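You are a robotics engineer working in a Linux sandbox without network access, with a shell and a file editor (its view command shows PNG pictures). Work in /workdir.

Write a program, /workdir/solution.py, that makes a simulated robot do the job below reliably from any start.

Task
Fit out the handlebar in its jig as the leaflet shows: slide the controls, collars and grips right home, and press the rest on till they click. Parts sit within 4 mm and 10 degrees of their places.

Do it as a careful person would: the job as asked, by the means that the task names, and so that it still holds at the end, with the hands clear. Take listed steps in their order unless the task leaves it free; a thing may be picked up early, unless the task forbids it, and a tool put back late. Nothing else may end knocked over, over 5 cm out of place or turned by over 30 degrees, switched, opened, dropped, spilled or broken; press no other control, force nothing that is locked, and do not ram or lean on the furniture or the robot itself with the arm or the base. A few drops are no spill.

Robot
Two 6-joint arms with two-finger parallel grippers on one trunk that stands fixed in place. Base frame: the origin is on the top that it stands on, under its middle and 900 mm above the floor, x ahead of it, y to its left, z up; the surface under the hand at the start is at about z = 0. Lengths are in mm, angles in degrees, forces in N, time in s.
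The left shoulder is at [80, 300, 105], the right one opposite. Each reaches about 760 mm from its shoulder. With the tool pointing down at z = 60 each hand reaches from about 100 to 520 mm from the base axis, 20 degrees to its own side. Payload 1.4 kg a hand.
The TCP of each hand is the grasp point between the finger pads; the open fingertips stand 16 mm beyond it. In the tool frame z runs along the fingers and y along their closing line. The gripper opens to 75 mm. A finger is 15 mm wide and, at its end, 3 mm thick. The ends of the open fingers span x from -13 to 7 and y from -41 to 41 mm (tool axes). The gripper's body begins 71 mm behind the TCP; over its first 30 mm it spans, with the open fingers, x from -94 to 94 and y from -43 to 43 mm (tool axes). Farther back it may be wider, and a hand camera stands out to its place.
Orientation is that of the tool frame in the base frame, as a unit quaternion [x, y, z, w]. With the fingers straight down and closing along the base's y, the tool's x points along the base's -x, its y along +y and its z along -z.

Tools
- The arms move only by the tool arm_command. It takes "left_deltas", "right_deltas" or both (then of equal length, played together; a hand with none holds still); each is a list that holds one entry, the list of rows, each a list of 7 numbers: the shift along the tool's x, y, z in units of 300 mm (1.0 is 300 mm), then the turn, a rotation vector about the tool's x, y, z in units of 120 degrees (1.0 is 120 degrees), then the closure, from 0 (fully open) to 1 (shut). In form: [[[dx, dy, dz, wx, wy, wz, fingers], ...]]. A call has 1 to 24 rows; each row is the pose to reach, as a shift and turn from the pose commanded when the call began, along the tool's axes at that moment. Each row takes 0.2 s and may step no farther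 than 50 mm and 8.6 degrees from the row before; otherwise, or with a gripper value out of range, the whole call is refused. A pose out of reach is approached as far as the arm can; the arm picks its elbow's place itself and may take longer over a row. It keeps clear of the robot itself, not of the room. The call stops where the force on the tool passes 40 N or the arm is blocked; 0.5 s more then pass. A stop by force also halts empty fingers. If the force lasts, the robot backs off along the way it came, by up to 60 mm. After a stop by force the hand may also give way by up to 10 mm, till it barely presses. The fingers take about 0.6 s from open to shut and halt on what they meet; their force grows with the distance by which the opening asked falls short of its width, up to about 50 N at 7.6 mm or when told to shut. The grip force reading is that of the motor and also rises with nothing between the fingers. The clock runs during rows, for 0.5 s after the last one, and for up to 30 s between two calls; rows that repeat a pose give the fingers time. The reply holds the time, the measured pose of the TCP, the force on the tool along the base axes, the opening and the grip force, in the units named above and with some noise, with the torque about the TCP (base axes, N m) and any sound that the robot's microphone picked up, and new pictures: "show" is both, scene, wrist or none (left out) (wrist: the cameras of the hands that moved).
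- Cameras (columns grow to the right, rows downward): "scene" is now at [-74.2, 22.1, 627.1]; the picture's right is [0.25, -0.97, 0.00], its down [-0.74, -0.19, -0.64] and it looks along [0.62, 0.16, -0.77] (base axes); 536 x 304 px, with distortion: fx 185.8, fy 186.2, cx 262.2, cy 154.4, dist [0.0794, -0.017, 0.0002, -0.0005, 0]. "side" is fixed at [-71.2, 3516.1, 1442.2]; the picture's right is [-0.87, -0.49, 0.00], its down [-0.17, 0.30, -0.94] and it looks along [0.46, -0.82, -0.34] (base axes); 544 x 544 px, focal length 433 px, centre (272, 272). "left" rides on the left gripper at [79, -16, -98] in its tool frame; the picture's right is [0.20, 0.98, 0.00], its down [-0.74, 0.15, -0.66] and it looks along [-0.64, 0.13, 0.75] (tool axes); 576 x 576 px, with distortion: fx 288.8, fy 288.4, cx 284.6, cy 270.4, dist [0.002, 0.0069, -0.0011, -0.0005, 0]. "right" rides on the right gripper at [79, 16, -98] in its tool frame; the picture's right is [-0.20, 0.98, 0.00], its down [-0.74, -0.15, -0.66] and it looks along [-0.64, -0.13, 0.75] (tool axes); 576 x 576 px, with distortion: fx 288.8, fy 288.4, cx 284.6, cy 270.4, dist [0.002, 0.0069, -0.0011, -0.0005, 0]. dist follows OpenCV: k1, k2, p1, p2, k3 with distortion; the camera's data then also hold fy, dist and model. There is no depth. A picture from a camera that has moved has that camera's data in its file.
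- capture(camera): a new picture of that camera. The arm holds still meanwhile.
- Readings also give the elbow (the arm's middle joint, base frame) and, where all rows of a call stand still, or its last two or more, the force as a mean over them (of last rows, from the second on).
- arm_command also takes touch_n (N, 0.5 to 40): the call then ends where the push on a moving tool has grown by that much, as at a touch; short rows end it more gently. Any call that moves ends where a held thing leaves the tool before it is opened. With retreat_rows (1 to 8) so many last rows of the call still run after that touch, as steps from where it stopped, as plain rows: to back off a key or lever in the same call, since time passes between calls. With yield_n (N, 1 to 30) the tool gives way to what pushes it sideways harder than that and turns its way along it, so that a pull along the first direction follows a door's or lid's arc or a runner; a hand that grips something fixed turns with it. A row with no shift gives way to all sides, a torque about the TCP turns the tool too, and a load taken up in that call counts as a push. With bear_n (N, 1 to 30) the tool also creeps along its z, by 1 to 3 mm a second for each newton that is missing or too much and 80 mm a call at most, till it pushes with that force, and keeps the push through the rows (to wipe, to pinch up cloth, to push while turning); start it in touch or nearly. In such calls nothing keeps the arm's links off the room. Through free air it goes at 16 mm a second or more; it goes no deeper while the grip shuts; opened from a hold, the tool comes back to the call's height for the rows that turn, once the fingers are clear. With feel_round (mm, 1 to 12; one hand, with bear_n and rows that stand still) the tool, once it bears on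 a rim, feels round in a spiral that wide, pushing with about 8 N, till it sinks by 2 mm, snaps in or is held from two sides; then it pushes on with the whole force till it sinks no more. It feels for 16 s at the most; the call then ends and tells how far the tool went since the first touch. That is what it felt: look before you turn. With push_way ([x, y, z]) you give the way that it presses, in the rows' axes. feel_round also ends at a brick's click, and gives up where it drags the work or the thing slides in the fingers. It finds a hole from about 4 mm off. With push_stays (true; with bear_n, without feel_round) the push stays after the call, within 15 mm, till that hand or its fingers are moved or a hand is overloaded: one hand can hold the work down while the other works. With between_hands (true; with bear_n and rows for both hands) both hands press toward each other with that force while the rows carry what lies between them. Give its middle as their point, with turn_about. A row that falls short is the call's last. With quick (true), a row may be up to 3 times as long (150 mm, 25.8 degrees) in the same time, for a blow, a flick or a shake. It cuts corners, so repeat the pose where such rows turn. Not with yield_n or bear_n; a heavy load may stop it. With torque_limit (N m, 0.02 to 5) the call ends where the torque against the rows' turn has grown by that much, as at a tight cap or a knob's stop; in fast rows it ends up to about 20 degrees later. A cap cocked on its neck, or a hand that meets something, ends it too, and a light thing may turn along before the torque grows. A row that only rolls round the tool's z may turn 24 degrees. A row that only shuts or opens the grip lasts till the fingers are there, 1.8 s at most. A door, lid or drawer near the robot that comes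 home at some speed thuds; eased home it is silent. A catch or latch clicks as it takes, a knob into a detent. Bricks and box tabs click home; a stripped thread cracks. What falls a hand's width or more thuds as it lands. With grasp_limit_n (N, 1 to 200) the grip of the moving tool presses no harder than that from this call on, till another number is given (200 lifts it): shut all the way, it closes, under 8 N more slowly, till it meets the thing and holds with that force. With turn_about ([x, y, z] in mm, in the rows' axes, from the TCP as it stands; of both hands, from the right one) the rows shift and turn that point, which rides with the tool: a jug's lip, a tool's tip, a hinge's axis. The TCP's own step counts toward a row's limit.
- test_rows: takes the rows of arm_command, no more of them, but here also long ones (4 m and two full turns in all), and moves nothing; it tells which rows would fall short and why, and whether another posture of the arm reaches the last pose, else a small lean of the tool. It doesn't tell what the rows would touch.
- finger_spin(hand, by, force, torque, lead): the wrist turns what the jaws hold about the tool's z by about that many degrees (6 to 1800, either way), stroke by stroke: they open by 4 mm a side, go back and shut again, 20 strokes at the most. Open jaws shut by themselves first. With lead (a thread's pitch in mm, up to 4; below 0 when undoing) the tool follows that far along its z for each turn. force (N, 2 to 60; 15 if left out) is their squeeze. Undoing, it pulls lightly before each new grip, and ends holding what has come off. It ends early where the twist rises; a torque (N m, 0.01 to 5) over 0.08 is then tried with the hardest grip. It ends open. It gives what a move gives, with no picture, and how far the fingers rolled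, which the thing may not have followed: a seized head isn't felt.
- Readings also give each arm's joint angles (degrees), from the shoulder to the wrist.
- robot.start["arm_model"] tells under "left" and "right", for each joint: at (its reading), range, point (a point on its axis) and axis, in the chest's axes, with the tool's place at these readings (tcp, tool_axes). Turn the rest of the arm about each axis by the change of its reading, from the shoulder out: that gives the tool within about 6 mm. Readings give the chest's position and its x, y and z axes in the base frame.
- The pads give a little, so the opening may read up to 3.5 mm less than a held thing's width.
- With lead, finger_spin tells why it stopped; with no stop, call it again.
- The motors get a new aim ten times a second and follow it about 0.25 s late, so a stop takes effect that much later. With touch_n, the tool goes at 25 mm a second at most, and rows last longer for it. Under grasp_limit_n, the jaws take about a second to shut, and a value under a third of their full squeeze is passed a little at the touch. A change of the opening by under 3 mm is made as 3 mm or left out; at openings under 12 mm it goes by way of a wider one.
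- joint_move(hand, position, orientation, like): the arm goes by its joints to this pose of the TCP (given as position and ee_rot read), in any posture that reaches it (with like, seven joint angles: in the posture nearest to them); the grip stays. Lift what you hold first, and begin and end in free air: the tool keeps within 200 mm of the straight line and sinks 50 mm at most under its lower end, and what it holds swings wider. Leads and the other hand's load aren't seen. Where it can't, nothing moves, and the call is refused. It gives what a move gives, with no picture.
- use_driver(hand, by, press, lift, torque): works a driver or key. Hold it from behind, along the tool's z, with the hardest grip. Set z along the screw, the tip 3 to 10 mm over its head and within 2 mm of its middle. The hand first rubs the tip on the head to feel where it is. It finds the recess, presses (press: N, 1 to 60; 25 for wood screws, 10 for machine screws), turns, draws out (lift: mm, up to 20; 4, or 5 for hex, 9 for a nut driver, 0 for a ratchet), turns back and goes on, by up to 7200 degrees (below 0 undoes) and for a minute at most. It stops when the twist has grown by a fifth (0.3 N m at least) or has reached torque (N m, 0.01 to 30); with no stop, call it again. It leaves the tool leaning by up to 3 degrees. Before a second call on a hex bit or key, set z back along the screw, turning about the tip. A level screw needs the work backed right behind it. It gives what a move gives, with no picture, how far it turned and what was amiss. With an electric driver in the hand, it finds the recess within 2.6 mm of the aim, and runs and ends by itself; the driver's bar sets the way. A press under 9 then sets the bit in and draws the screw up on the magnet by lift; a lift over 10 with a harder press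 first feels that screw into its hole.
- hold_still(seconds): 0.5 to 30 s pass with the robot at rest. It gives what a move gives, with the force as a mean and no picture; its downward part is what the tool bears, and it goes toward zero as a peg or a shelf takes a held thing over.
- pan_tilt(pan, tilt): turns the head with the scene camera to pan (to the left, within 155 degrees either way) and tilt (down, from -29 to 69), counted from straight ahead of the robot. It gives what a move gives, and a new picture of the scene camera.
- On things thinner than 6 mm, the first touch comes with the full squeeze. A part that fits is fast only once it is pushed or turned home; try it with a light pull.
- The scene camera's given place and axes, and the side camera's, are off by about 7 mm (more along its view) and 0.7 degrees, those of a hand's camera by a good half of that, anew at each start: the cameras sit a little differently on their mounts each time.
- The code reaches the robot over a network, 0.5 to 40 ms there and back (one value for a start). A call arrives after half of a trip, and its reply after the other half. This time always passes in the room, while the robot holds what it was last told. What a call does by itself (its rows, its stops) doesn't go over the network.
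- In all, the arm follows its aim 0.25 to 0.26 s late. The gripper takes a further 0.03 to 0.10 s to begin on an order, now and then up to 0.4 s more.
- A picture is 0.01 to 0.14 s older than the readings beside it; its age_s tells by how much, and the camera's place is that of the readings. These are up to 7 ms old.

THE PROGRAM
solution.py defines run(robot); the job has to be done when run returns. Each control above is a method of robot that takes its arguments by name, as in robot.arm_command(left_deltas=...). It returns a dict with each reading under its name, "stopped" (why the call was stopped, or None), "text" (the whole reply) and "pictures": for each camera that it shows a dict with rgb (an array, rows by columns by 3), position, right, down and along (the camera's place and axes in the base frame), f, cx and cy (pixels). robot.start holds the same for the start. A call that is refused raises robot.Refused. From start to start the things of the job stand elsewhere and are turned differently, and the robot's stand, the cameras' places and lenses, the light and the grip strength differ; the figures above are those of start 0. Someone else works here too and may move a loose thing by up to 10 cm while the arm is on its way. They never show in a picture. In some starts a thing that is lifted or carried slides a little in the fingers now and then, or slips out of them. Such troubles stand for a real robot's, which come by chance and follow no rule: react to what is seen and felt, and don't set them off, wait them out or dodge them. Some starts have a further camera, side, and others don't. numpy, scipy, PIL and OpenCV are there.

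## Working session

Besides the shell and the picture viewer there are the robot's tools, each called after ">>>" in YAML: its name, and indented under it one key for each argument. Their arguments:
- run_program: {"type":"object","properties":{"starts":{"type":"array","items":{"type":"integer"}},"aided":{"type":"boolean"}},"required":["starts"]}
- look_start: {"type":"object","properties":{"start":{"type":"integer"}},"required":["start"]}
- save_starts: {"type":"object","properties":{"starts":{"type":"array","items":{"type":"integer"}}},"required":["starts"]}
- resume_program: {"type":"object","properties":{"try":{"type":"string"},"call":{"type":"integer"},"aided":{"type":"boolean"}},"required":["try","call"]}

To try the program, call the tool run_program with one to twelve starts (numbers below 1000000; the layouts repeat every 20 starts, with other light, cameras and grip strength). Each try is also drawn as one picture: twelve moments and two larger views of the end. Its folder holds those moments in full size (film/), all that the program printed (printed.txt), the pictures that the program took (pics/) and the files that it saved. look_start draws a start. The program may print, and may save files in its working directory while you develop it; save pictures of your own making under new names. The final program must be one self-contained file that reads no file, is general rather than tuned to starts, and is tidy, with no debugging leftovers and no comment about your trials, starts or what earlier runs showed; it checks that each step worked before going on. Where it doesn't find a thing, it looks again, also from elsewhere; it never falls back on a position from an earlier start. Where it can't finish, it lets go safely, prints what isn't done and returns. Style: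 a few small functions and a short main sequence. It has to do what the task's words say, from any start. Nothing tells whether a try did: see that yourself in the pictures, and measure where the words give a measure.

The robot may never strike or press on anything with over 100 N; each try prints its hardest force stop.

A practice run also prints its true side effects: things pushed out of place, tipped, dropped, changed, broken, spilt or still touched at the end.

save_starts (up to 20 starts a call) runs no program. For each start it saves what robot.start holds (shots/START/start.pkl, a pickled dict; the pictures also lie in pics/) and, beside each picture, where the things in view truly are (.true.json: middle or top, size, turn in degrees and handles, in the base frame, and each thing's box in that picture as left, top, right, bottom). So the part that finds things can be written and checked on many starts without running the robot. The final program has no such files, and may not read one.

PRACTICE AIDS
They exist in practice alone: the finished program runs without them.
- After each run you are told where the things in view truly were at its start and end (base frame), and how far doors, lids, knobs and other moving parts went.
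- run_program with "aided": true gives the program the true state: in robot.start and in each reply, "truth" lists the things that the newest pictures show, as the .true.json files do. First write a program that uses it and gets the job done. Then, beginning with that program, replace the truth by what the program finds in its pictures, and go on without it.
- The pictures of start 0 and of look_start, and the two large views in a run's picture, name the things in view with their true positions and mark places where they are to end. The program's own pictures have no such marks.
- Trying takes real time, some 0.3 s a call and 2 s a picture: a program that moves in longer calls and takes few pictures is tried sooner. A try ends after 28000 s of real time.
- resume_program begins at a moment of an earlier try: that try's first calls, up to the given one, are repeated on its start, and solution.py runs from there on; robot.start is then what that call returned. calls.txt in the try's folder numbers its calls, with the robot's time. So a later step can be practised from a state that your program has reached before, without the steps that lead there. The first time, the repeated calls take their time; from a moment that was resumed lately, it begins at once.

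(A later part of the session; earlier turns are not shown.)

>>> run_program:
  starts: [52,53,54,55,56,57,58,59,60,61,62,63]
  aided: true

```text
start 52: the program ran to its end; ended at 1068 s after 436 calls; force stops 0; side effects: none; picture: runs/019_start52/film.png
truly, at the start (base frame, mm): brass bell middle [374.0, 212.0, 42.0], turned -90.0 degrees; hand brake lever middle [309.0, 340.0, 33.0], turned -90.0 degrees; light switch middle [381.0, 102.0, 35.0], turned -90.0 degrees; thumb throttle middle [310.0, -200.0, 33.0], turned -90.0 degrees; grip collar middle [240.0, 308.0, 28.0], turned 162.0 degrees; ribbed grip middle [382.0, 358.0, 28.0], turned 180.0 degrees; grip collar middle [240.0, -204.0, 28.0], turned -5.0 degrees; ribbed grip middle [382.0, -254.0, 28.0], turned -180.0 degrees; bar end cap middle [240.0, 356.0, 28.0], turned 174.0 degrees; bar end cap middle [240.0, -252.0, 28.0], turned 174.0 degrees; speed display middle [378.0, 158.0, 19.0], turned -90.0 degrees; display cover middle [308.0, -276.0, 21.0], turned -90.0 degrees; power key middle [360.0, -174.0, 20.0], turned -90.0 degrees; front lamp middle [379.0, 267.0, 32.0], turned -90.0 degrees; turn signal middle [336.0, -142.0, 24.0], turned -90.0 degrees; turn signal middle [388.0, -142.0, 24.0], turned -90.0 degrees
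truly, at the end (base frame, mm): brass bell middle [374.0, 212.0, 42.0], turned -90.0 degrees; hand brake lever middle [309.0, 339.0, 35.0], turned -89.0 degrees; light switch middle [381.0, 102.0, 35.0], turned -90.0 degrees; thumb throttle middle [310.0, -200.0, 33.0], turned -90.0 degrees; grip collar middle [240.0, 308.0, 28.0], turned 180.0 degrees; ribbed grip middle [382.0, 358.0, 29.0], turned 180.0 degrees; grip collar middle [240.0, -204.0, 28.0], turned 0.0 degrees; ribbed grip middle [382.0, -254.0, 29.0], turned -180.0 degrees; bar end cap middle [240.0, 356.0, 28.0], turned 180.0 degrees; bar end cap middle [240.0, -252.0, 28.0], turned 0.0 degrees; speed display middle [256.0, 70.0, 113.0], turned -90.0 degrees; display cover middle [256.0, 70.0, 115.0], turned -90.0 degrees; power key middle [210.0, 70.0, 114.0], turned -89.0 degrees; front lamp middle [317.0, 70.0, 110.0], turned -90.0 degrees; turn signal middle [317.0, 28.0, 102.0], turned -90.0 degrees; turn signal middle [317.0, 112.0, 102.0], turned -131.0 degrees

start 53: the program ran to its end; ended at 1153 s after 463 calls; force stops 0; side effects: none; picture: runs/019_start53/film.png
truly, at the start (base frame, mm): brass bell middle [374.0, 212.0, 42.0], turned -90.0 degrees; hand brake lever middle [309.0, 340.0, 33.0], turned -90.0 degrees; light switch middle [381.0, 102.0, 35.0], turned -90.0 degrees; thumb throttle middle [310.0, -200.0, 33.0], turned -90.0 degrees; grip collar middle [240.0, 308.0, 28.0], turned 162.0 degrees; ribbed grip middle [382.0, 358.0, 28.0], turned 180.0 degrees; ribbed grip middle [382.0, -254.0, 28.0], turned -180.0 degrees; bar end cap middle [240.0, 356.0, 28.0], turned 174.0 degrees; speed display middle [378.0, 158.0, 19.0], turned -90.0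 degrees; display cover middle [308.0, -276.0, 21.0], turned -90.0 degrees; power key middle [360.0, -174.0, 20.0], turned -90.0 degrees; front lamp middle [379.0, 267.0, 32.0], turned -90.0 degrees; turn signal middle [336.0, -142.0, 24.0], turned -90.0 degrees; turn signal middle [388.0, -142.0, 24.0], turned -90.0 degrees; crimp press sliding table middle [540.0, -360.0, 38.0], slid to 120.0 (shut 0.0, open 120.0); wheel hub middle [320.0, -470.0, 19.0], turned 0.0 degrees
truly, at the end (base frame, mm): hand brake lever middle [309.0, 339.0, 35.0], turned -89.0 degrees; light switch middle [381.0, 102.0, 35.0], turned -90.0 degrees; thumb throttle middle [310.0, -200.0, 33.0], turned -90.0 degrees; ribbed grip middle [382.0, 358.0, 29.0], turned 180.0 degrees; grip collar middle [240.0, -204.0, 28.0], turned 0.0 degrees; ribbed grip middle [382.0, -254.0, 29.0], turned -180.0 degrees; bar end cap middle [240.0, -252.0, 28.0], turned 5.0 degrees; speed display middle [256.0, 70.0, 113.0], turned -90.0 degrees; display cover middle [256.0, 70.0, 115.0], turned -90.0 degrees; power key middle [210.0, 70.0, 114.0], turned -30.0 degrees; front lamp middle [317.0, 70.0, 111.0], turned -90.0 degrees; turn signal middle [317.0, 28.0, 102.0], turned -86.0 degrees; turn signal middle [317.0, 112.0, 102.0], turned -134.0 degrees; wheel hub bearing middle [320.0, -470.0, 41.0], slid to 0.0 (shut 0.0, open 7.0); wheel hub middle [320.0, -470.0, 19.0], turned 0.0 degrees; wheel hub bearing middle [260.0, -560.0, 41.0], slid to 0.0 (shut 0.0, open 7.0)
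truly, parts that move: crimp press sliding table slides from 0 (shut) to 120 (open) mm: 120 at the start, 120 to 120 on the way, 120 at the end; wheel hub bearing slides from 0 (shut) to 7 (open) mm: 0 at the start, 0 to 0 on the way, 0 at the end; service bench left top drawer slides from 0 (shut) to 368 (open) mm: 0 at the start, 0 to 0 on the way, 0 at the end; pack charger mode dial turns from 0 (shut) to 120 (open) degrees: 0 at the start, 0 to 0 on the way, 0 at the end; pack charger start button slides from 0 (shut) to 3 (open) mm: -0 at the start, -0 to -0 on the way, -0 at the end; programmer start button slides from 0 (shut) to 3 (open) mm: -0 at the start, -0 to -0 on the way, -0 at the end
the lamp could not be fitted

start 54: the program ran to its end; ended at 1166 s after 454 calls; force stops 0; side effects: none; picture: runs/019_start54/film.png
truly, at the start (base frame, mm): brass bell middle [374.0, 212.0, 42.0], turned -90.0 degrees; hand brake lever middle [309.0, 340.0, 33.0], turned -90.0 degrees; light switch middle [381.0, 102.0, 35.0], turned -90.0 degrees; thumb throttle middle [310.0, -200.0, 33.0], turned -90.0 degrees; grip collar middle [240.0, 308.0, 28.0], turned 162.0 degrees; ribbed grip middle [382.0, 358.0, 28.0], turned 180.0 degrees; grip collar middle [240.0, -204.0, 28.0], turned -5.0 degrees; ribbed grip middle [382.0, -254.0, 28.0], turned -180.0 degrees; bar end cap middle [240.0, 356.0, 28.0], turned 174.0 degrees; bar end cap middle [240.0, -252.0, 28.0], turned 174.0 degrees; speed display middle [378.0, 158.0, 19.0], turned -90.0 degrees; display cover middle [308.0, -276.0, 21.0], turned -90.0 degrees; power key middle [360.0, -174.0, 20.0], turned -90.0 degrees; front lamp middle [379.0, 267.0, 32.0], turned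 -90.0 degrees; turn signal middle [336.0, -142.0, 24.0], turned -90.0 degrees; turn signal middle [388.0, -142.0, 24.0], turned -90.0 degrees
truly, at the end (base frame, mm): brass bell middle [374.0, 212.0, 42.0], turned -90.0 degrees; hand brake lever middle [309.0, 339.0, 35.0], turned -89.0 degrees; light switch middle [381.0, 102.0, 35.0], turned -90.0 degrees; thumb throttle middle [310.0, -200.0, 33.0], turned -90.0 degrees; grip collar middle [240.0, 308.0, 28.0], turned 180.0 degrees; ribbed grip middle [382.0, 358.0, 28.0], turned 180.0 degrees; grip collar middle [240.0, -204.0, 28.0], turned 0.0 degrees; ribbed grip middle [382.0, -253.0, 28.0], turned -180.0 degrees; bar end cap middle [240.0, 356.0, 28.0], turned 178.0 degrees; bar end cap middle [240.0, -252.0, 28.0], turned 1.0 degrees; speed display middle [256.0, 70.0, 113.0], turned -90.0 degrees; display cover middle [256.0, 70.0, 115.0], turned -90.0 degrees; power key middle [210.0, 70.0, 114.0], turned -29.0 degrees; front lamp middle [317.0, 70.0, 110.0], turned -91.0 degrees; turn signal middle [317.0, 28.0, 102.0], turned -93.0 degrees; turn signal middle [317.0, 112.0, 102.0], turned -119.0 degrees

start 55: the program ran to its end; ended at 1102 s after 469 calls; force stops 0; side effects: none; picture: runs/019_start55/film.png
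truly, at the start (base frame, mm): brass bell middle [374.0, 212.0, 42.0], turned -90.0 degrees; hand brake lever middle [309.0, 340.0, 33.0], turned -90.0 degrees; light switch middle [381.0, 102.0, 35.0], turned -90.0 degrees; thumb throttle middle [310.0, -200.0, 33.0], turned -90.0 degrees; grip collar middle [240.0, 308.0, 28.0], turned 162.0 degrees; ribbed grip middle [382.0, 358.0, 28.0], turned 180.0 degrees; ribbed grip middle [382.0, -254.0, 28.0], turned -180.0 degrees; bar end cap middle [240.0, 356.0, 28.0], turned 174.0 degrees; speed display middle [378.0, 158.0, 19.0], turned -90.0 degrees; display cover middle [308.0, -276.0, 21.0], turned -90.0 degrees; power key middle [360.0, -174.0, 20.0], turned -90.0 degrees; front lamp middle [379.0, 267.0, 32.0], turned -90.0 degrees; turn signal middle [336.0, -142.0, 24.0], turned -90.0 degrees; turn signal middle [388.0, -142.0, 24.0], turned -90.0 degrees; crimp press sliding table middle [540.0, -360.0, 38.0], slid to 120.0 (shut 0.0, open 120.0); wheel hub middle [320.0, -470.0, 19.0], turned 0.0 degrees
truly, at the end (base frame, mm): hand brake lever middle [309.0, 339.0, 35.0], turned -89.0 degrees; light switch middle [381.0, 102.0, 35.0], turned -90.0 degrees; thumb throttle middle [310.0, -200.0, 33.0], turned -90.0 degrees; ribbed grip middle [382.0, 358.0, 29.0], turned 179.0 degrees; grip collar middle [240.0, -204.0, 28.0], turned 0.0 degrees; ribbed grip middle [382.0, -254.0, 29.0], turned -180.0 degrees; bar end cap middle [240.0, -252.0, 28.0], turned 0.0 degrees; speed display middle [378.0, 158.0, 19.0], turned -90.0 degrees; display cover middle [255.0, 70.0, 115.0], turned -90.0 degrees; power key middle [209.0, 70.0, 114.0], turned -150.0 degrees; front lamp middle [317.0, 70.0, 110.0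], turned -90.0 degrees; turn signal middle [316.0, 28.0, 102.0], turned -90.0 degrees; turn signal middle [316.0, 112.0, 102.0], turned -121.0 degrees; wheel hub bearing middle [320.0, -470.0, 41.0], slid to 0.0 (shut 0.0, open 7.0); wheel hub middle [320.0, -470.0, 19.0], turned 0.0 degrees; bare handlebar middle [264.0, 70.0, 68.0], turned -90.0 degrees
truly, parts that move: crimp press sliding table slides from 0 (shut) to 120 (open) mm: 120 at the start, 120 to 120 on the way, 120 at the end; wheel hub bearing slides from 0 (shut) to 7 (open) mm: 0 at the start, 0 to 0 on the way, 0 at the end; service bench left top drawer slides from 0 (shut) to 368 (open) mm: 0 at the start, 0 to 0 on the way, 0 at the end; programmer start button slides from 0 (shut) to 3 (open) mm: -0 at the start, -0 to -0 on the way, -0 at the end; programmer speed limit dial turns from 0 (shut) to 120 (open) degrees: 0 at the start, 0 to 0 on the way, 0 at the end; pack charger mode dial turns from 0 (shut) to 120 (open) degrees: 0 at the start, 0 to 0 on the way, 0 at the end; pack charger start button slides from 0 (shut) to 3 (open) mm: -0 at the start, -0 to -0 on the way, -0 at the end
the display could not be fitted

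start 56: the program ran to its end; ended at 1622 s after 677 calls; force stops 0; side effects: none; picture: runs/019_start56/film.png
truly, at the start (base frame, mm): brass bell middle [374.0, 212.0, 42.0], turned -90.0 degrees; hand brake lever middle [309.0, 340.0, 33.0], turned -90.0 degrees; light switch middle [381.0, 102.0, 35.0], turned -90.0 degrees; thumb throttle middle [310.0, -200.0, 33.0], turned -90.0 degrees; grip collar middle [240.0, 308.0, 28.0], turned 162.0 degrees; ribbed grip middle [382.0, 358.0, 28.0], turned 180.0 degrees; ribbed grip middle [382.0, -254.0, 28.0], turned -180.0 degrees; bar end cap middle [240.0, 356.0, 28.0], turned 174.0 degrees; speed display middle [378.0, 158.0, 19.0], turned -90.0 degrees; display cover middle [308.0, -276.0, 21.0], turned -90.0 degrees; power key middle [360.0, -174.0, 20.0], turned -90.0 degrees; front lamp middle [379.0, 267.0, 32.0], turned -90.0 degrees; turn signal middle [336.0, -142.0, 24.0], turned -90.0 degrees; turn signal middle [388.0, -142.0, 24.0], turned -90.0 degrees; crimp press sliding table middle [540.0, -360.0, 38.0], slid to 120.0 (shut 0.0, open 120.0); wheel hub middle [320.0, -470.0, 19.0], turned 0.0 degrees
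truly, at the end (base frame, mm): brass bell middle [374.0, 212.0, 42.0], turned -90.0 degrees; hand brake lever middle [309.0, 339.0, 35.0], turned -89.0 degrees; light switch middle [381.0, 102.0, 35.0], turned -90.0 degrees; thumb throttle middle [310.0, -200.0, 33.0], turned -90.0 degrees; ribbed grip middle [382.0, 358.0, 29.0], turned 180.0 degrees; grip collar middle [240.0, -204.0, 28.0], turned 0.0 degrees; ribbed grip middle [382.0, -254.0, 29.0], turned -180.0 degrees; bar end cap middle [240.0, -252.0, 28.0], turned 1.0 degrees; speed display middle [256.0, 70.0, 113.0], turned -90.0 degrees; display cover middle [256.0, 70.0, 115.0], turned -90.0 degrees; front lamp middle [317.0, 70.0, 110.0], turned -90.0 degrees; turn signal middle [317.0, 112.0, 102.0], turned -93.0 degrees; turn signal middle [317.0, 27.0, 103.0], turned -138.0 degrees; wheel hub bearing middle [320.0, -470.0, 41.0], slid to 0.0 (shut 0.0, open 7.0); wheel hub middle [320.0, -470.0, 19.0], turned 0.0 degrees; bare handlebar middle [265.0, 70.0, 68.0], turned -90.0 degrees
truly, parts that move: crimp press sliding table slides from 0 (shut) to 120 (open) mm: 120 at the start, 120 to 120 on the way, 120 at the end; pack charger mode dial turns from 0 (shut) to 120 (open) degrees: 0 at the start, 0 to 0 on the way, 0 at the end; load tester load button slides from 0 (shut) to 3 (open) mm: -0 at the start, -0 to -0 on the way, -0 at the end; wheel hub bearing slides from 0 (shut) to 7 (open) mm: 0 at the start, 0 to 0 on the way, 0 at the end; programmer start button slides from 0 (shut) to 3 (open) mm: -0 at the start, -0 to -0 on the way, -0 at the end; pack charger start button slides from 0 (shut) to 3 (open) mm: -0 at the start, -0 to -0 on the way, -0 at the end
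the right signal could not be fitted

start 57: the program ran to its end; ended at 1934 s after 740 calls; force stops 0; side effects: none; picture: runs/019_start57/film.png
truly, at the start (base frame, mm): brass bell middle [374.0, 212.0, 42.0], turned -90.0 degrees; hand brake lever middle [309.0, 340.0, 33.0], turned -90.0 degrees; light switch middle [381.0, 102.0, 35.0], turned -90.0 degrees; thumb throttle middle [310.0, -200.0, 33.0], turned -90.0 degrees; grip collar middle [240.0, 308.0, 28.0], turned 162.0 degrees; ribbed grip middle [382.0, 358.0, 28.0], turned 180.0 degrees; ribbed grip middle [382.0, -254.0, 28.0], turned -180.0 degrees; bar end cap middle [240.0, 356.0, 28.0], turned 174.0 degrees; speed display middle [378.0, 158.0, 19.0], turned -90.0 degrees; display cover middle [308.0, -276.0, 21.0], turned -90.0 degrees; power key middle [360.0, -174.0, 20.0], turned -90.0 degrees; front lamp middle [379.0, 267.0, 32.0], turned -90.0 degrees; turn signal middle [336.0, -142.0, 24.0], turned -90.0 degrees; turn signal middle [388.0, -142.0, 24.0], turned -90.0 degrees; crimp press sliding table middle [540.0, -360.0, 38.0], slid to 120.0 (shut 0.0, open 120.0); wheel hub bearing middle [320.0, -470.0, 41.0], slid to 0.0 (shut 0.0, open 7.0)
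truly, at the end (base frame, mm): hand brake lever middle [309.0, 338.0, 35.0], turned -89.0 degrees; light switch middle [381.0, 101.0, 35.0], turned -90.0 degrees; thumb throttle middle [310.0, -201.0, 33.0], turned -90.0 degrees; ribbed grip middle [382.0, 357.0, 29.0], turned -180.0 degrees; grip collar middle [240.0, -205.0, 28.0], turned 0.0 degrees; ribbed grip middle [382.0, -254.0, 29.0], turned 0.0 degrees; bar end cap middle [240.0, -252.0, 28.0], turned 174.0 degrees; speed display middle [256.0, 69.0, 114.0], turned -90.0 degrees; display cover middle [256.0, 69.0, 115.0], turned -90.0 degrees; power key middle [210.0, 69.0, 114.0], turned -30.0 degrees; front lamp middle [317.0, 69.0, 110.0], turned -90.0 degrees; turn signal middle [317.0, 27.0, 102.0], turned -86.0 degrees; turn signal middle [317.0, 111.0, 102.0], turned -126.0 degrees; wheel hub bearing middle [320.0, -470.0, 41.0], slid to 0.0 (shut 0.0, open 7.0); wheel hub middle [320.0, -470.0, 19.0], turned 0.0 degrees; wheel hub middle [260.0, -560.0, 19.0], turned 0.0 degrees
truly, parts that move: crimp press sliding table slides from 0 (shut) to 120 (open) mm: 120 at the start, 120 to 120 on the way, 120 at the end; wheel hub bearing slides from 0 (shut) to 7 (open) mm: 0 at the start, 0 to 0 on the way, 0 at the end; pack charger mode dial turns from 0 (shut) to 120 (open) degrees: 0 at the start, 0 to 0 on the way, 0 at the end; pack charger start button slides from 0 (shut) to 3 (open) mm: -0 at the start, -0 to -0 on the way, -0 at the end; programmer start button slides from 0 (shut) to 3 (open) mm: -0 at the start, -0 to -0 on the way, -0 at the end; service bench left top drawer slides from 0 (shut) to 368 (open) mm: 0 at the start, 0 to 0 on the way, 0 at the end
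the display could not be fitted

start 58: the program ran to its end; ended at 1303 s after 510 calls; force stops 0; side effects: none; picture: runs/019_start58/film.png
truly, at the start (base frame, mm): brass bell middle [374.0, 212.0, 42.0], turned -90.0 degrees; hand brake lever middle [309.0, 340.0, 33.0], turned -90.0 degrees; light switch middle [381.0, 102.0, 35.0], turned -90.0 degrees; thumb throttle middle [310.0, -200.0, 33.0], turned -90.0 degrees; grip collar middle [240.0, 308.0, 28.0], turned 162.0 degrees; ribbed grip middle [382.0, 358.0, 28.0], turned 180.0 degrees; grip collar middle [240.0, -204.0, 28.0], turned -5.0 degrees; ribbed grip middle [382.0, -254.0, 28.0], turned -180.0 degrees; bar end cap middle [240.0, 356.0, 28.0], turned 174.0 degrees; bar end cap middle [240.0, -252.0, 28.0], turned 174.0 degrees; speed display middle [378.0, 158.0, 19.0], turned -90.0 degrees; display cover middle [308.0, -276.0, 21.0], turned -90.0 degrees; power key middle [360.0, -174.0, 20.0], turned -90.0 degrees; front lamp middle [379.0, 267.0, 32.0], turned -90.0 degrees; turn signal middle [336.0, -142.0, 24.0], turned -90.0 degrees; turn signal middle [388.0, -142.0, 24.0], turned -90.0 degrees
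truly, at the end (base frame, mm): brass bell middle [374.0, 212.0, 42.0], turned -90.0 degrees; hand brake lever middle [309.0, 339.0, 35.0], turned -89.0 degrees; light switch middle [381.0, 102.0, 35.0], turned -90.0 degrees; thumb throttle middle [310.0, -200.0, 33.0], turned -90.0 degrees; grip collar middle [240.0, 308.0, 28.0], turned 180.0 degrees; ribbed grip middle [382.0, 358.0, 29.0], turned 180.0 degrees; grip collar middle [240.0, -204.0, 28.0], turned 0.0 degrees; ribbed grip middle [382.0, -254.0, 28.0], turned -180.0 degrees; bar end cap middle [240.0, 356.0, 28.0], turned 179.0 degrees; bar end cap middle [240.0, -252.0, 28.0], turned 2.0 degrees; speed display middle [256.0, 70.0, 113.0], turned -90.0 degrees; display cover middle [256.0, 70.0, 115.0], turned -89.0 degrees; power key middle [210.0, 70.0, 114.0], turned -89.0 degrees; front lamp middle [317.0, 70.0, 110.0], turned -90.0 degrees; turn signal middle [317.0, 28.0, 102.0], turned -91.0 degrees; turn signal middle [317.0, 112.0, 102.0], turned -120.0 degrees

start 59: the program ran to its end; ended at 1132 s after 457 calls; force stops 0; side effects: none; picture: runs/019_start59/film.png
truly, at the start (base frame, mm): brass bell middle [374.0, 212.0, 42.0], turned -90.0 degrees; hand brake lever middle [309.0, 340.0, 33.0], turned -90.0 degrees; light switch middle [381.0, 102.0, 35.0], turned -90.0 degrees; thumb throttle middle [310.0, -200.0, 33.0], turned -90.0 degrees; grip collar middle [240.0, 308.0, 28.0], turned 162.0 degrees; ribbed grip middle [382.0, 358.0, 28.0], turned 180.0 degrees; grip collar middle [240.0, -204.0, 28.0], turned -5.0 degrees; ribbed grip middle [382.0, -254.0, 28.0], turned -180.0 degrees; bar end cap middle [240.0, 356.0, 28.0], turned 174.0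 degrees; bar end cap middle [240.0, -252.0, 28.0], turned 174.0 degrees; speed display middle [378.0, 158.0, 19.0], turned -90.0 degrees; display cover middle [308.0, -276.0, 21.0], turned -90.0 degrees; power key middle [360.0, -174.0, 20.0], turned -90.0 degrees; front lamp middle [379.0, 267.0, 32.0], turned -90.0 degrees; turn signal middle [336.0, -142.0, 24.0], turned -90.0 degrees; turn signal middle [388.0, -142.0, 24.0], turned -90.0 degrees
truly, at the end (base frame, mm): brass bell middle [374.0, 212.0, 42.0], turned -90.0 degrees; hand brake lever middle [309.0, 339.0, 35.0], turned -89.0 degrees; light switch middle [381.0, 102.0, 35.0], turned -90.0 degrees; thumb throttle middle [310.0, -200.0, 33.0], turned -90.0 degrees; grip collar middle [240.0, 308.0, 28.0], turned 180.0 degrees; ribbed grip middle [382.0, 358.0, 29.0], turned 180.0 degrees; grip collar middle [240.0, -204.0, 28.0], turned 0.0 degrees; ribbed grip middle [382.0, -254.0, 28.0], turned -180.0 degrees; bar end cap middle [240.0, 356.0, 28.0], turned 178.0 degrees; bar end cap middle [240.0, -252.0, 28.0], turned 5.0 degrees; speed display middle [256.0, 70.0, 113.0], turned -90.0 degrees; display cover middle [256.0, 70.0, 115.0], turned -90.0 degrees; power key middle [210.0, 70.0, 114.0], turned -132.0 degrees; front lamp middle [317.0, 70.0, 110.0], turned -90.0 degrees; turn signal middle [317.0, 28.0, 102.0], turned -90.0 degrees; turn signal middle [317.0, 112.0, 102.0], turned -119.0 degrees

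start 60: the program ran to its end; ended at 1135 s after 450 calls; force stops 0; side effects: none; picture: runs/019_start60/film.png
truly, at the start (base frame, mm): brass bell middle [374.0, 212.0, 42.0], turned -90.0 degrees; hand brake lever middle [309.0, 340.0, 33.0], turned -90.0 degrees; light switch middle [381.0, 102.0, 35.0], turned -90.0 degrees; thumb throttle middle [310.0, -200.0, 33.0], turned -90.0 degrees; grip collar middle [240.0, 308.0, 28.0], turned 162.0 degrees; ribbed grip middle [382.0, 358.0, 28.0], turned 180.0 degrees; grip collar middle [240.0, -204.0, 28.0], turned -5.0 degrees; ribbed grip middle [382.0, -254.0, 28.0], turned -180.0 degrees; bar end cap middle [240.0, 356.0, 28.0], turned 174.0 degrees; bar end cap middle [240.0, -252.0, 28.0], turned 174.0 degrees; speed display middle [378.0, 158.0, 19.0], turned -90.0 degrees; display cover middle [308.0, -276.0, 21.0], turned -90.0 degrees; power key middle [360.0, -174.0, 20.0], turned -90.0 degrees; front lamp middle [379.0, 267.0, 32.0], turned -90.0 degrees; turn signal middle [336.0, -142.0, 24.0], turned -90.0 degrees; turn signal middle [388.0, -142.0, 24.0], turned -90.0 degrees
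truly, at the end (base frame, mm): brass bell middle [374.0, 212.0, 42.0], turned -90.0 degrees; hand brake lever middle [309.0, 339.0, 35.0], turned -89.0 degrees; light switch middle [381.0, 102.0, 35.0], turned -90.0 degrees; thumb throttle middle [310.0, -200.0, 33.0], turned -90.0 degrees; grip collar middle [240.0, 308.0, 28.0], turned 173.0 degrees; ribbed grip middle [382.0, 358.0, 28.0], turned 180.0 degrees; grip collar middle [240.0, -204.0, 28.0], turned -5.0 degrees; ribbed grip middle [382.0, -254.0, 28.0], turned -180.0 degrees; bar end cap middle [240.0, 356.0, 28.0], turned 174.0 degrees; bar end cap middle [240.0, -252.0, 28.0], turned 174.0 degrees; speed display middle [256.0, 70.0, 113.0], turned -90.0 degrees; display cover middle [256.0, 70.0, 115.0], turned -89.0 degrees; power key middle [210.0, 70.0, 114.0], turned -90.0 degrees; front lamp middle [317.0, 70.0, 110.0], turned -91.0 degrees; turn signal middle [317.0, 28.0, 102.0], turned -90.0 degrees; turn signal middle [317.0, 112.0, 102.0], turned -120.0 degrees

start 61: the program ran to its end; ended at 1046 s after 452 calls; force stops 0; side effects: none; picture: runs/019_start61/film.png
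truly, at the start (base frame, mm): brass bell middle [374.0, 212.0, 42.0], turned -90.0 degrees; hand brake lever middle [309.0, 340.0, 33.0], turned -90.0 degrees; light switch middle [381.0, 102.0, 35.0], turned -90.0 degrees; thumb throttle middle [310.0, -200.0, 33.0], turned -90.0 degrees; grip collar middle [240.0, 308.0, 28.0], turned 162.0 degrees; ribbed grip middle [382.0, 358.0, 28.0], turned 180.0 degrees; grip collar middle [240.0, -204.0, 28.0], turned -5.0 degrees; ribbed grip middle [382.0, -254.0, 28.0], turned -180.0 degrees; bar end cap middle [240.0, 356.0, 28.0], turned 174.0 degrees; bar end cap middle [240.0, -252.0, 28.0], turned 174.0 degrees; speed display middle [378.0, 158.0, 19.0], turned -90.0 degrees; display cover middle [308.0, -276.0, 21.0], turned -90.0 degrees; power key middle [360.0, -174.0, 20.0], turned -90.0 degrees; front lamp middle [379.0, 267.0, 32.0], turned -90.0 degrees; turn signal middle [336.0, -142.0, 24.0], turned -90.0 degrees; turn signal middle [388.0, -142.0, 24.0], turned -90.0 degrees
truly, at the end (base frame, mm): brass bell middle [374.0, 212.0, 42.0], turned -90.0 degrees; hand brake lever middle [309.0, 339.0, 35.0], turned -89.0 degrees; light switch middle [381.0, 102.0, 35.0], turned -90.0 degrees; thumb throttle middle [310.0, -200.0, 33.0], turned -90.0 degrees; grip collar middle [240.0, 308.0, 28.0], turned 0.0 degrees; ribbed grip middle [382.0, 358.0, 29.0], turned 0.0 degrees; grip collar middle [240.0, -204.0, 28.0], turned -180.0 degrees; ribbed grip middle [382.0, -254.0, 29.0], turned -180.0 degrees; bar end cap middle [240.0, 356.0, 28.0], turned 179.0 degrees; bar end cap middle [240.0, -252.0, 28.0], turned 1.0 degrees; speed display middle [392.0, 164.0, 19.0], turned -90.0 degrees;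 display cover middle [256.0, 70.0, 115.0], turned -90.0 degrees; power key middle [210.0, 70.0, 114.0], turned -150.0 degrees; front lamp middle [317.0, 70.0, 110.0], turned -90.0 degrees; turn signal middle [317.0, 28.0, 102.0], turned -91.0 degrees; turn signal middle [317.0, 112.0, 102.0], turned -121.0 degrees
the display could not be found

start 62: the program ran to its end; ended at 1249 s after 499 calls; force stops 0; side effects: none; picture: runs/019_start62/film.png
truly, at the start (base frame, mm): brass bell middle [374.0, 212.0, 42.0], turned -90.0 degrees; hand brake lever middle [309.0, 340.0, 33.0], turned -90.0 degrees; light switch middle [381.0, 102.0, 35.0], turned -90.0 degrees; thumb throttle middle [310.0, -200.0, 33.0], turned -90.0 degrees; grip collar middle [240.0, 308.0, 28.0], turned 162.0 degrees; ribbed grip middle [382.0, 358.0, 28.0], turned 180.0 degrees; ribbed grip middle [382.0, -254.0, 28.0], turned -180.0 degrees; bar end cap middle [240.0, 356.0, 28.0], turned 174.0 degrees; speed display middle [378.0, 158.0, 19.0], turned -90.0 degrees; display cover middle [308.0, -276.0, 21.0], turned -90.0 degrees; power key middle [360.0, -174.0, 20.0], turned -90.0 degrees; front lamp middle [379.0, 267.0, 32.0], turned -90.0 degrees; turn signal middle [336.0, -142.0, 24.0], turned -90.0 degrees; turn signal middle [388.0, -142.0, 24.0], turned -90.0 degrees; crimp press sliding table middle [540.0, -360.0, 38.0], slid to 120.0 (shut 0.0, open 120.0); wheel hub bearing middle [320.0, -470.0, 41.0], slid to 0.0 (shut 0.0, open 7.0)
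truly, at the end (base frame, mm): brass bell middle [374.0, 212.0, 42.0], turned -90.0 degrees; hand brake lever middle [309.0, 339.0, 35.0], turned -89.0 degrees; light switch middle [381.0, 102.0, 35.0], turned -90.0 degrees; thumb throttle middle [310.0, -200.0, 33.0], turned -90.0 degrees; ribbed grip middle [382.0, 358.0, 29.0], turned 180.0 degrees; grip collar middle [240.0, -204.0, 28.0], turned 0.0 degrees; ribbed grip middle [382.0, -254.0, 29.0], turned -180.0 degrees; bar end cap middle [240.0, -252.0, 28.0], turned 0.0 degrees; speed display middle [256.0, 70.0, 113.0], turned -90.0 degrees; display cover middle [256.0, 70.0, 115.0], turned -90.0 degrees; power key middle [210.0, 70.0, 114.0], turned -149.0 degrees; front lamp middle [317.0, 70.0, 110.0], turned -90.0 degrees; turn signal middle [317.0, 28.0, 102.0], turned -89.0 degrees; turn signal middle [317.0, 112.0, 102.0], turned -119.0 degrees; wheel hub bearing middle [320.0, -470.0, 41.0], slid to 0.0 (shut 0.0, open 7.0); wheel hub middle [320.0, -470.0, 19.0], turned 0.0 degrees
truly, parts that move: crimp press sliding table slides from 0 (shut) to 120 (open) mm: 120 at the start, 120 to 120 on the way, 120 at the end; wheel hub bearing slides from 0 (shut) to 7 (open) mm: 0 at the start, 0 to 0 on the way, 0 at the end; pack charger mode dial turns from 0 (shut) to 120 (open) degrees: 0 at the start, 0 to 0 on the way, 0 at the end; programmer start button slides from 0 (shut) to 3 (open) mm: -0 at the start, -0 to -0 on the way, -0 at the end; pack charger start button slides from 0 (shut) to 3 (open) mm: -0 at the start, -0 to -0 on the way, -0 at the end

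start 63: the program ran to its end; ended at 1168 s after 458 calls; force stops 0; side effects: none; picture: runs/019_start63/film.png
truly, at the start (base frame, mm): brass bell middle [374.0, 212.0, 42.0], turned -90.0 degrees; hand brake lever middle [309.0, 340.0, 33.0], turned -90.0 degrees; light switch middle [381.0, 102.0, 35.0], turned -90.0 degrees; thumb throttle middle [310.0, -200.0, 33.0], turned -90.0 degrees; grip collar middle [240.0, 308.0, 28.0], turned 162.0 degrees; ribbed grip middle [382.0, 358.0, 28.0], turned 180.0 degrees; grip collar middle [240.0, -204.0, 28.0], turned -5.0 degrees; ribbed grip middle [382.0, -254.0, 28.0], turned -180.0 degrees; bar end cap middle [240.0, 356.0, 28.0], turned 174.0 degrees; bar end cap middle [240.0, -252.0, 28.0], turned 174.0 degrees; speed display middle [378.0, 158.0, 19.0], turned -90.0 degrees; display cover middle [308.0, -276.0, 21.0], turned -90.0 degrees; power key middle [360.0, -174.0, 20.0], turned -90.0 degrees; front lamp middle [379.0, 267.0, 32.0], turned -90.0 degrees; turn signal middle [336.0, -142.0, 24.0], turned -90.0 degrees; turn signal middle [388.0, -142.0, 24.0], turned -90.0 degrees
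truly, at the end (base frame, mm): brass bell middle [374.0, 212.0, 42.0], turned -90.0 degrees; hand brake lever middle [309.0, 339.0, 35.0], turned -89.0 degrees; light switch middle [382.0, 102.0, 35.0], turned -90.0 degrees; thumb throttle middle [310.0, -200.0, 33.0], turned -90.0 degrees; grip collar middle [240.0, 308.0, 28.0], turned 180.0 degrees; ribbed grip middle [382.0, 358.0, 29.0], turned 180.0 degrees; grip collar middle [240.0, -204.0, 28.0], turned 0.0 degrees; ribbed grip middle [382.0, -254.0, 29.0], turned -180.0 degrees; bar end cap middle [240.0, 356.0, 28.0], turned 177.0 degrees; bar end cap middle [240.0, -252.0, 28.0], turned 5.0 degrees; speed display middle [256.0, 70.0, 113.0], turned -90.0 degrees; display cover middle [256.0, 70.0, 115.0], turned -90.0 degrees; power key middle [210.0, 70.0, 114.0], turned 151.0 degrees; front lamp middle [317.0, 70.0, 110.0], turned -91.0 degrees; turn signal middle [317.0, 28.0, 102.0], turned -90.0 degrees; turn signal middle [317.0, 112.0, 102.0], turned -123.0 degrees
```

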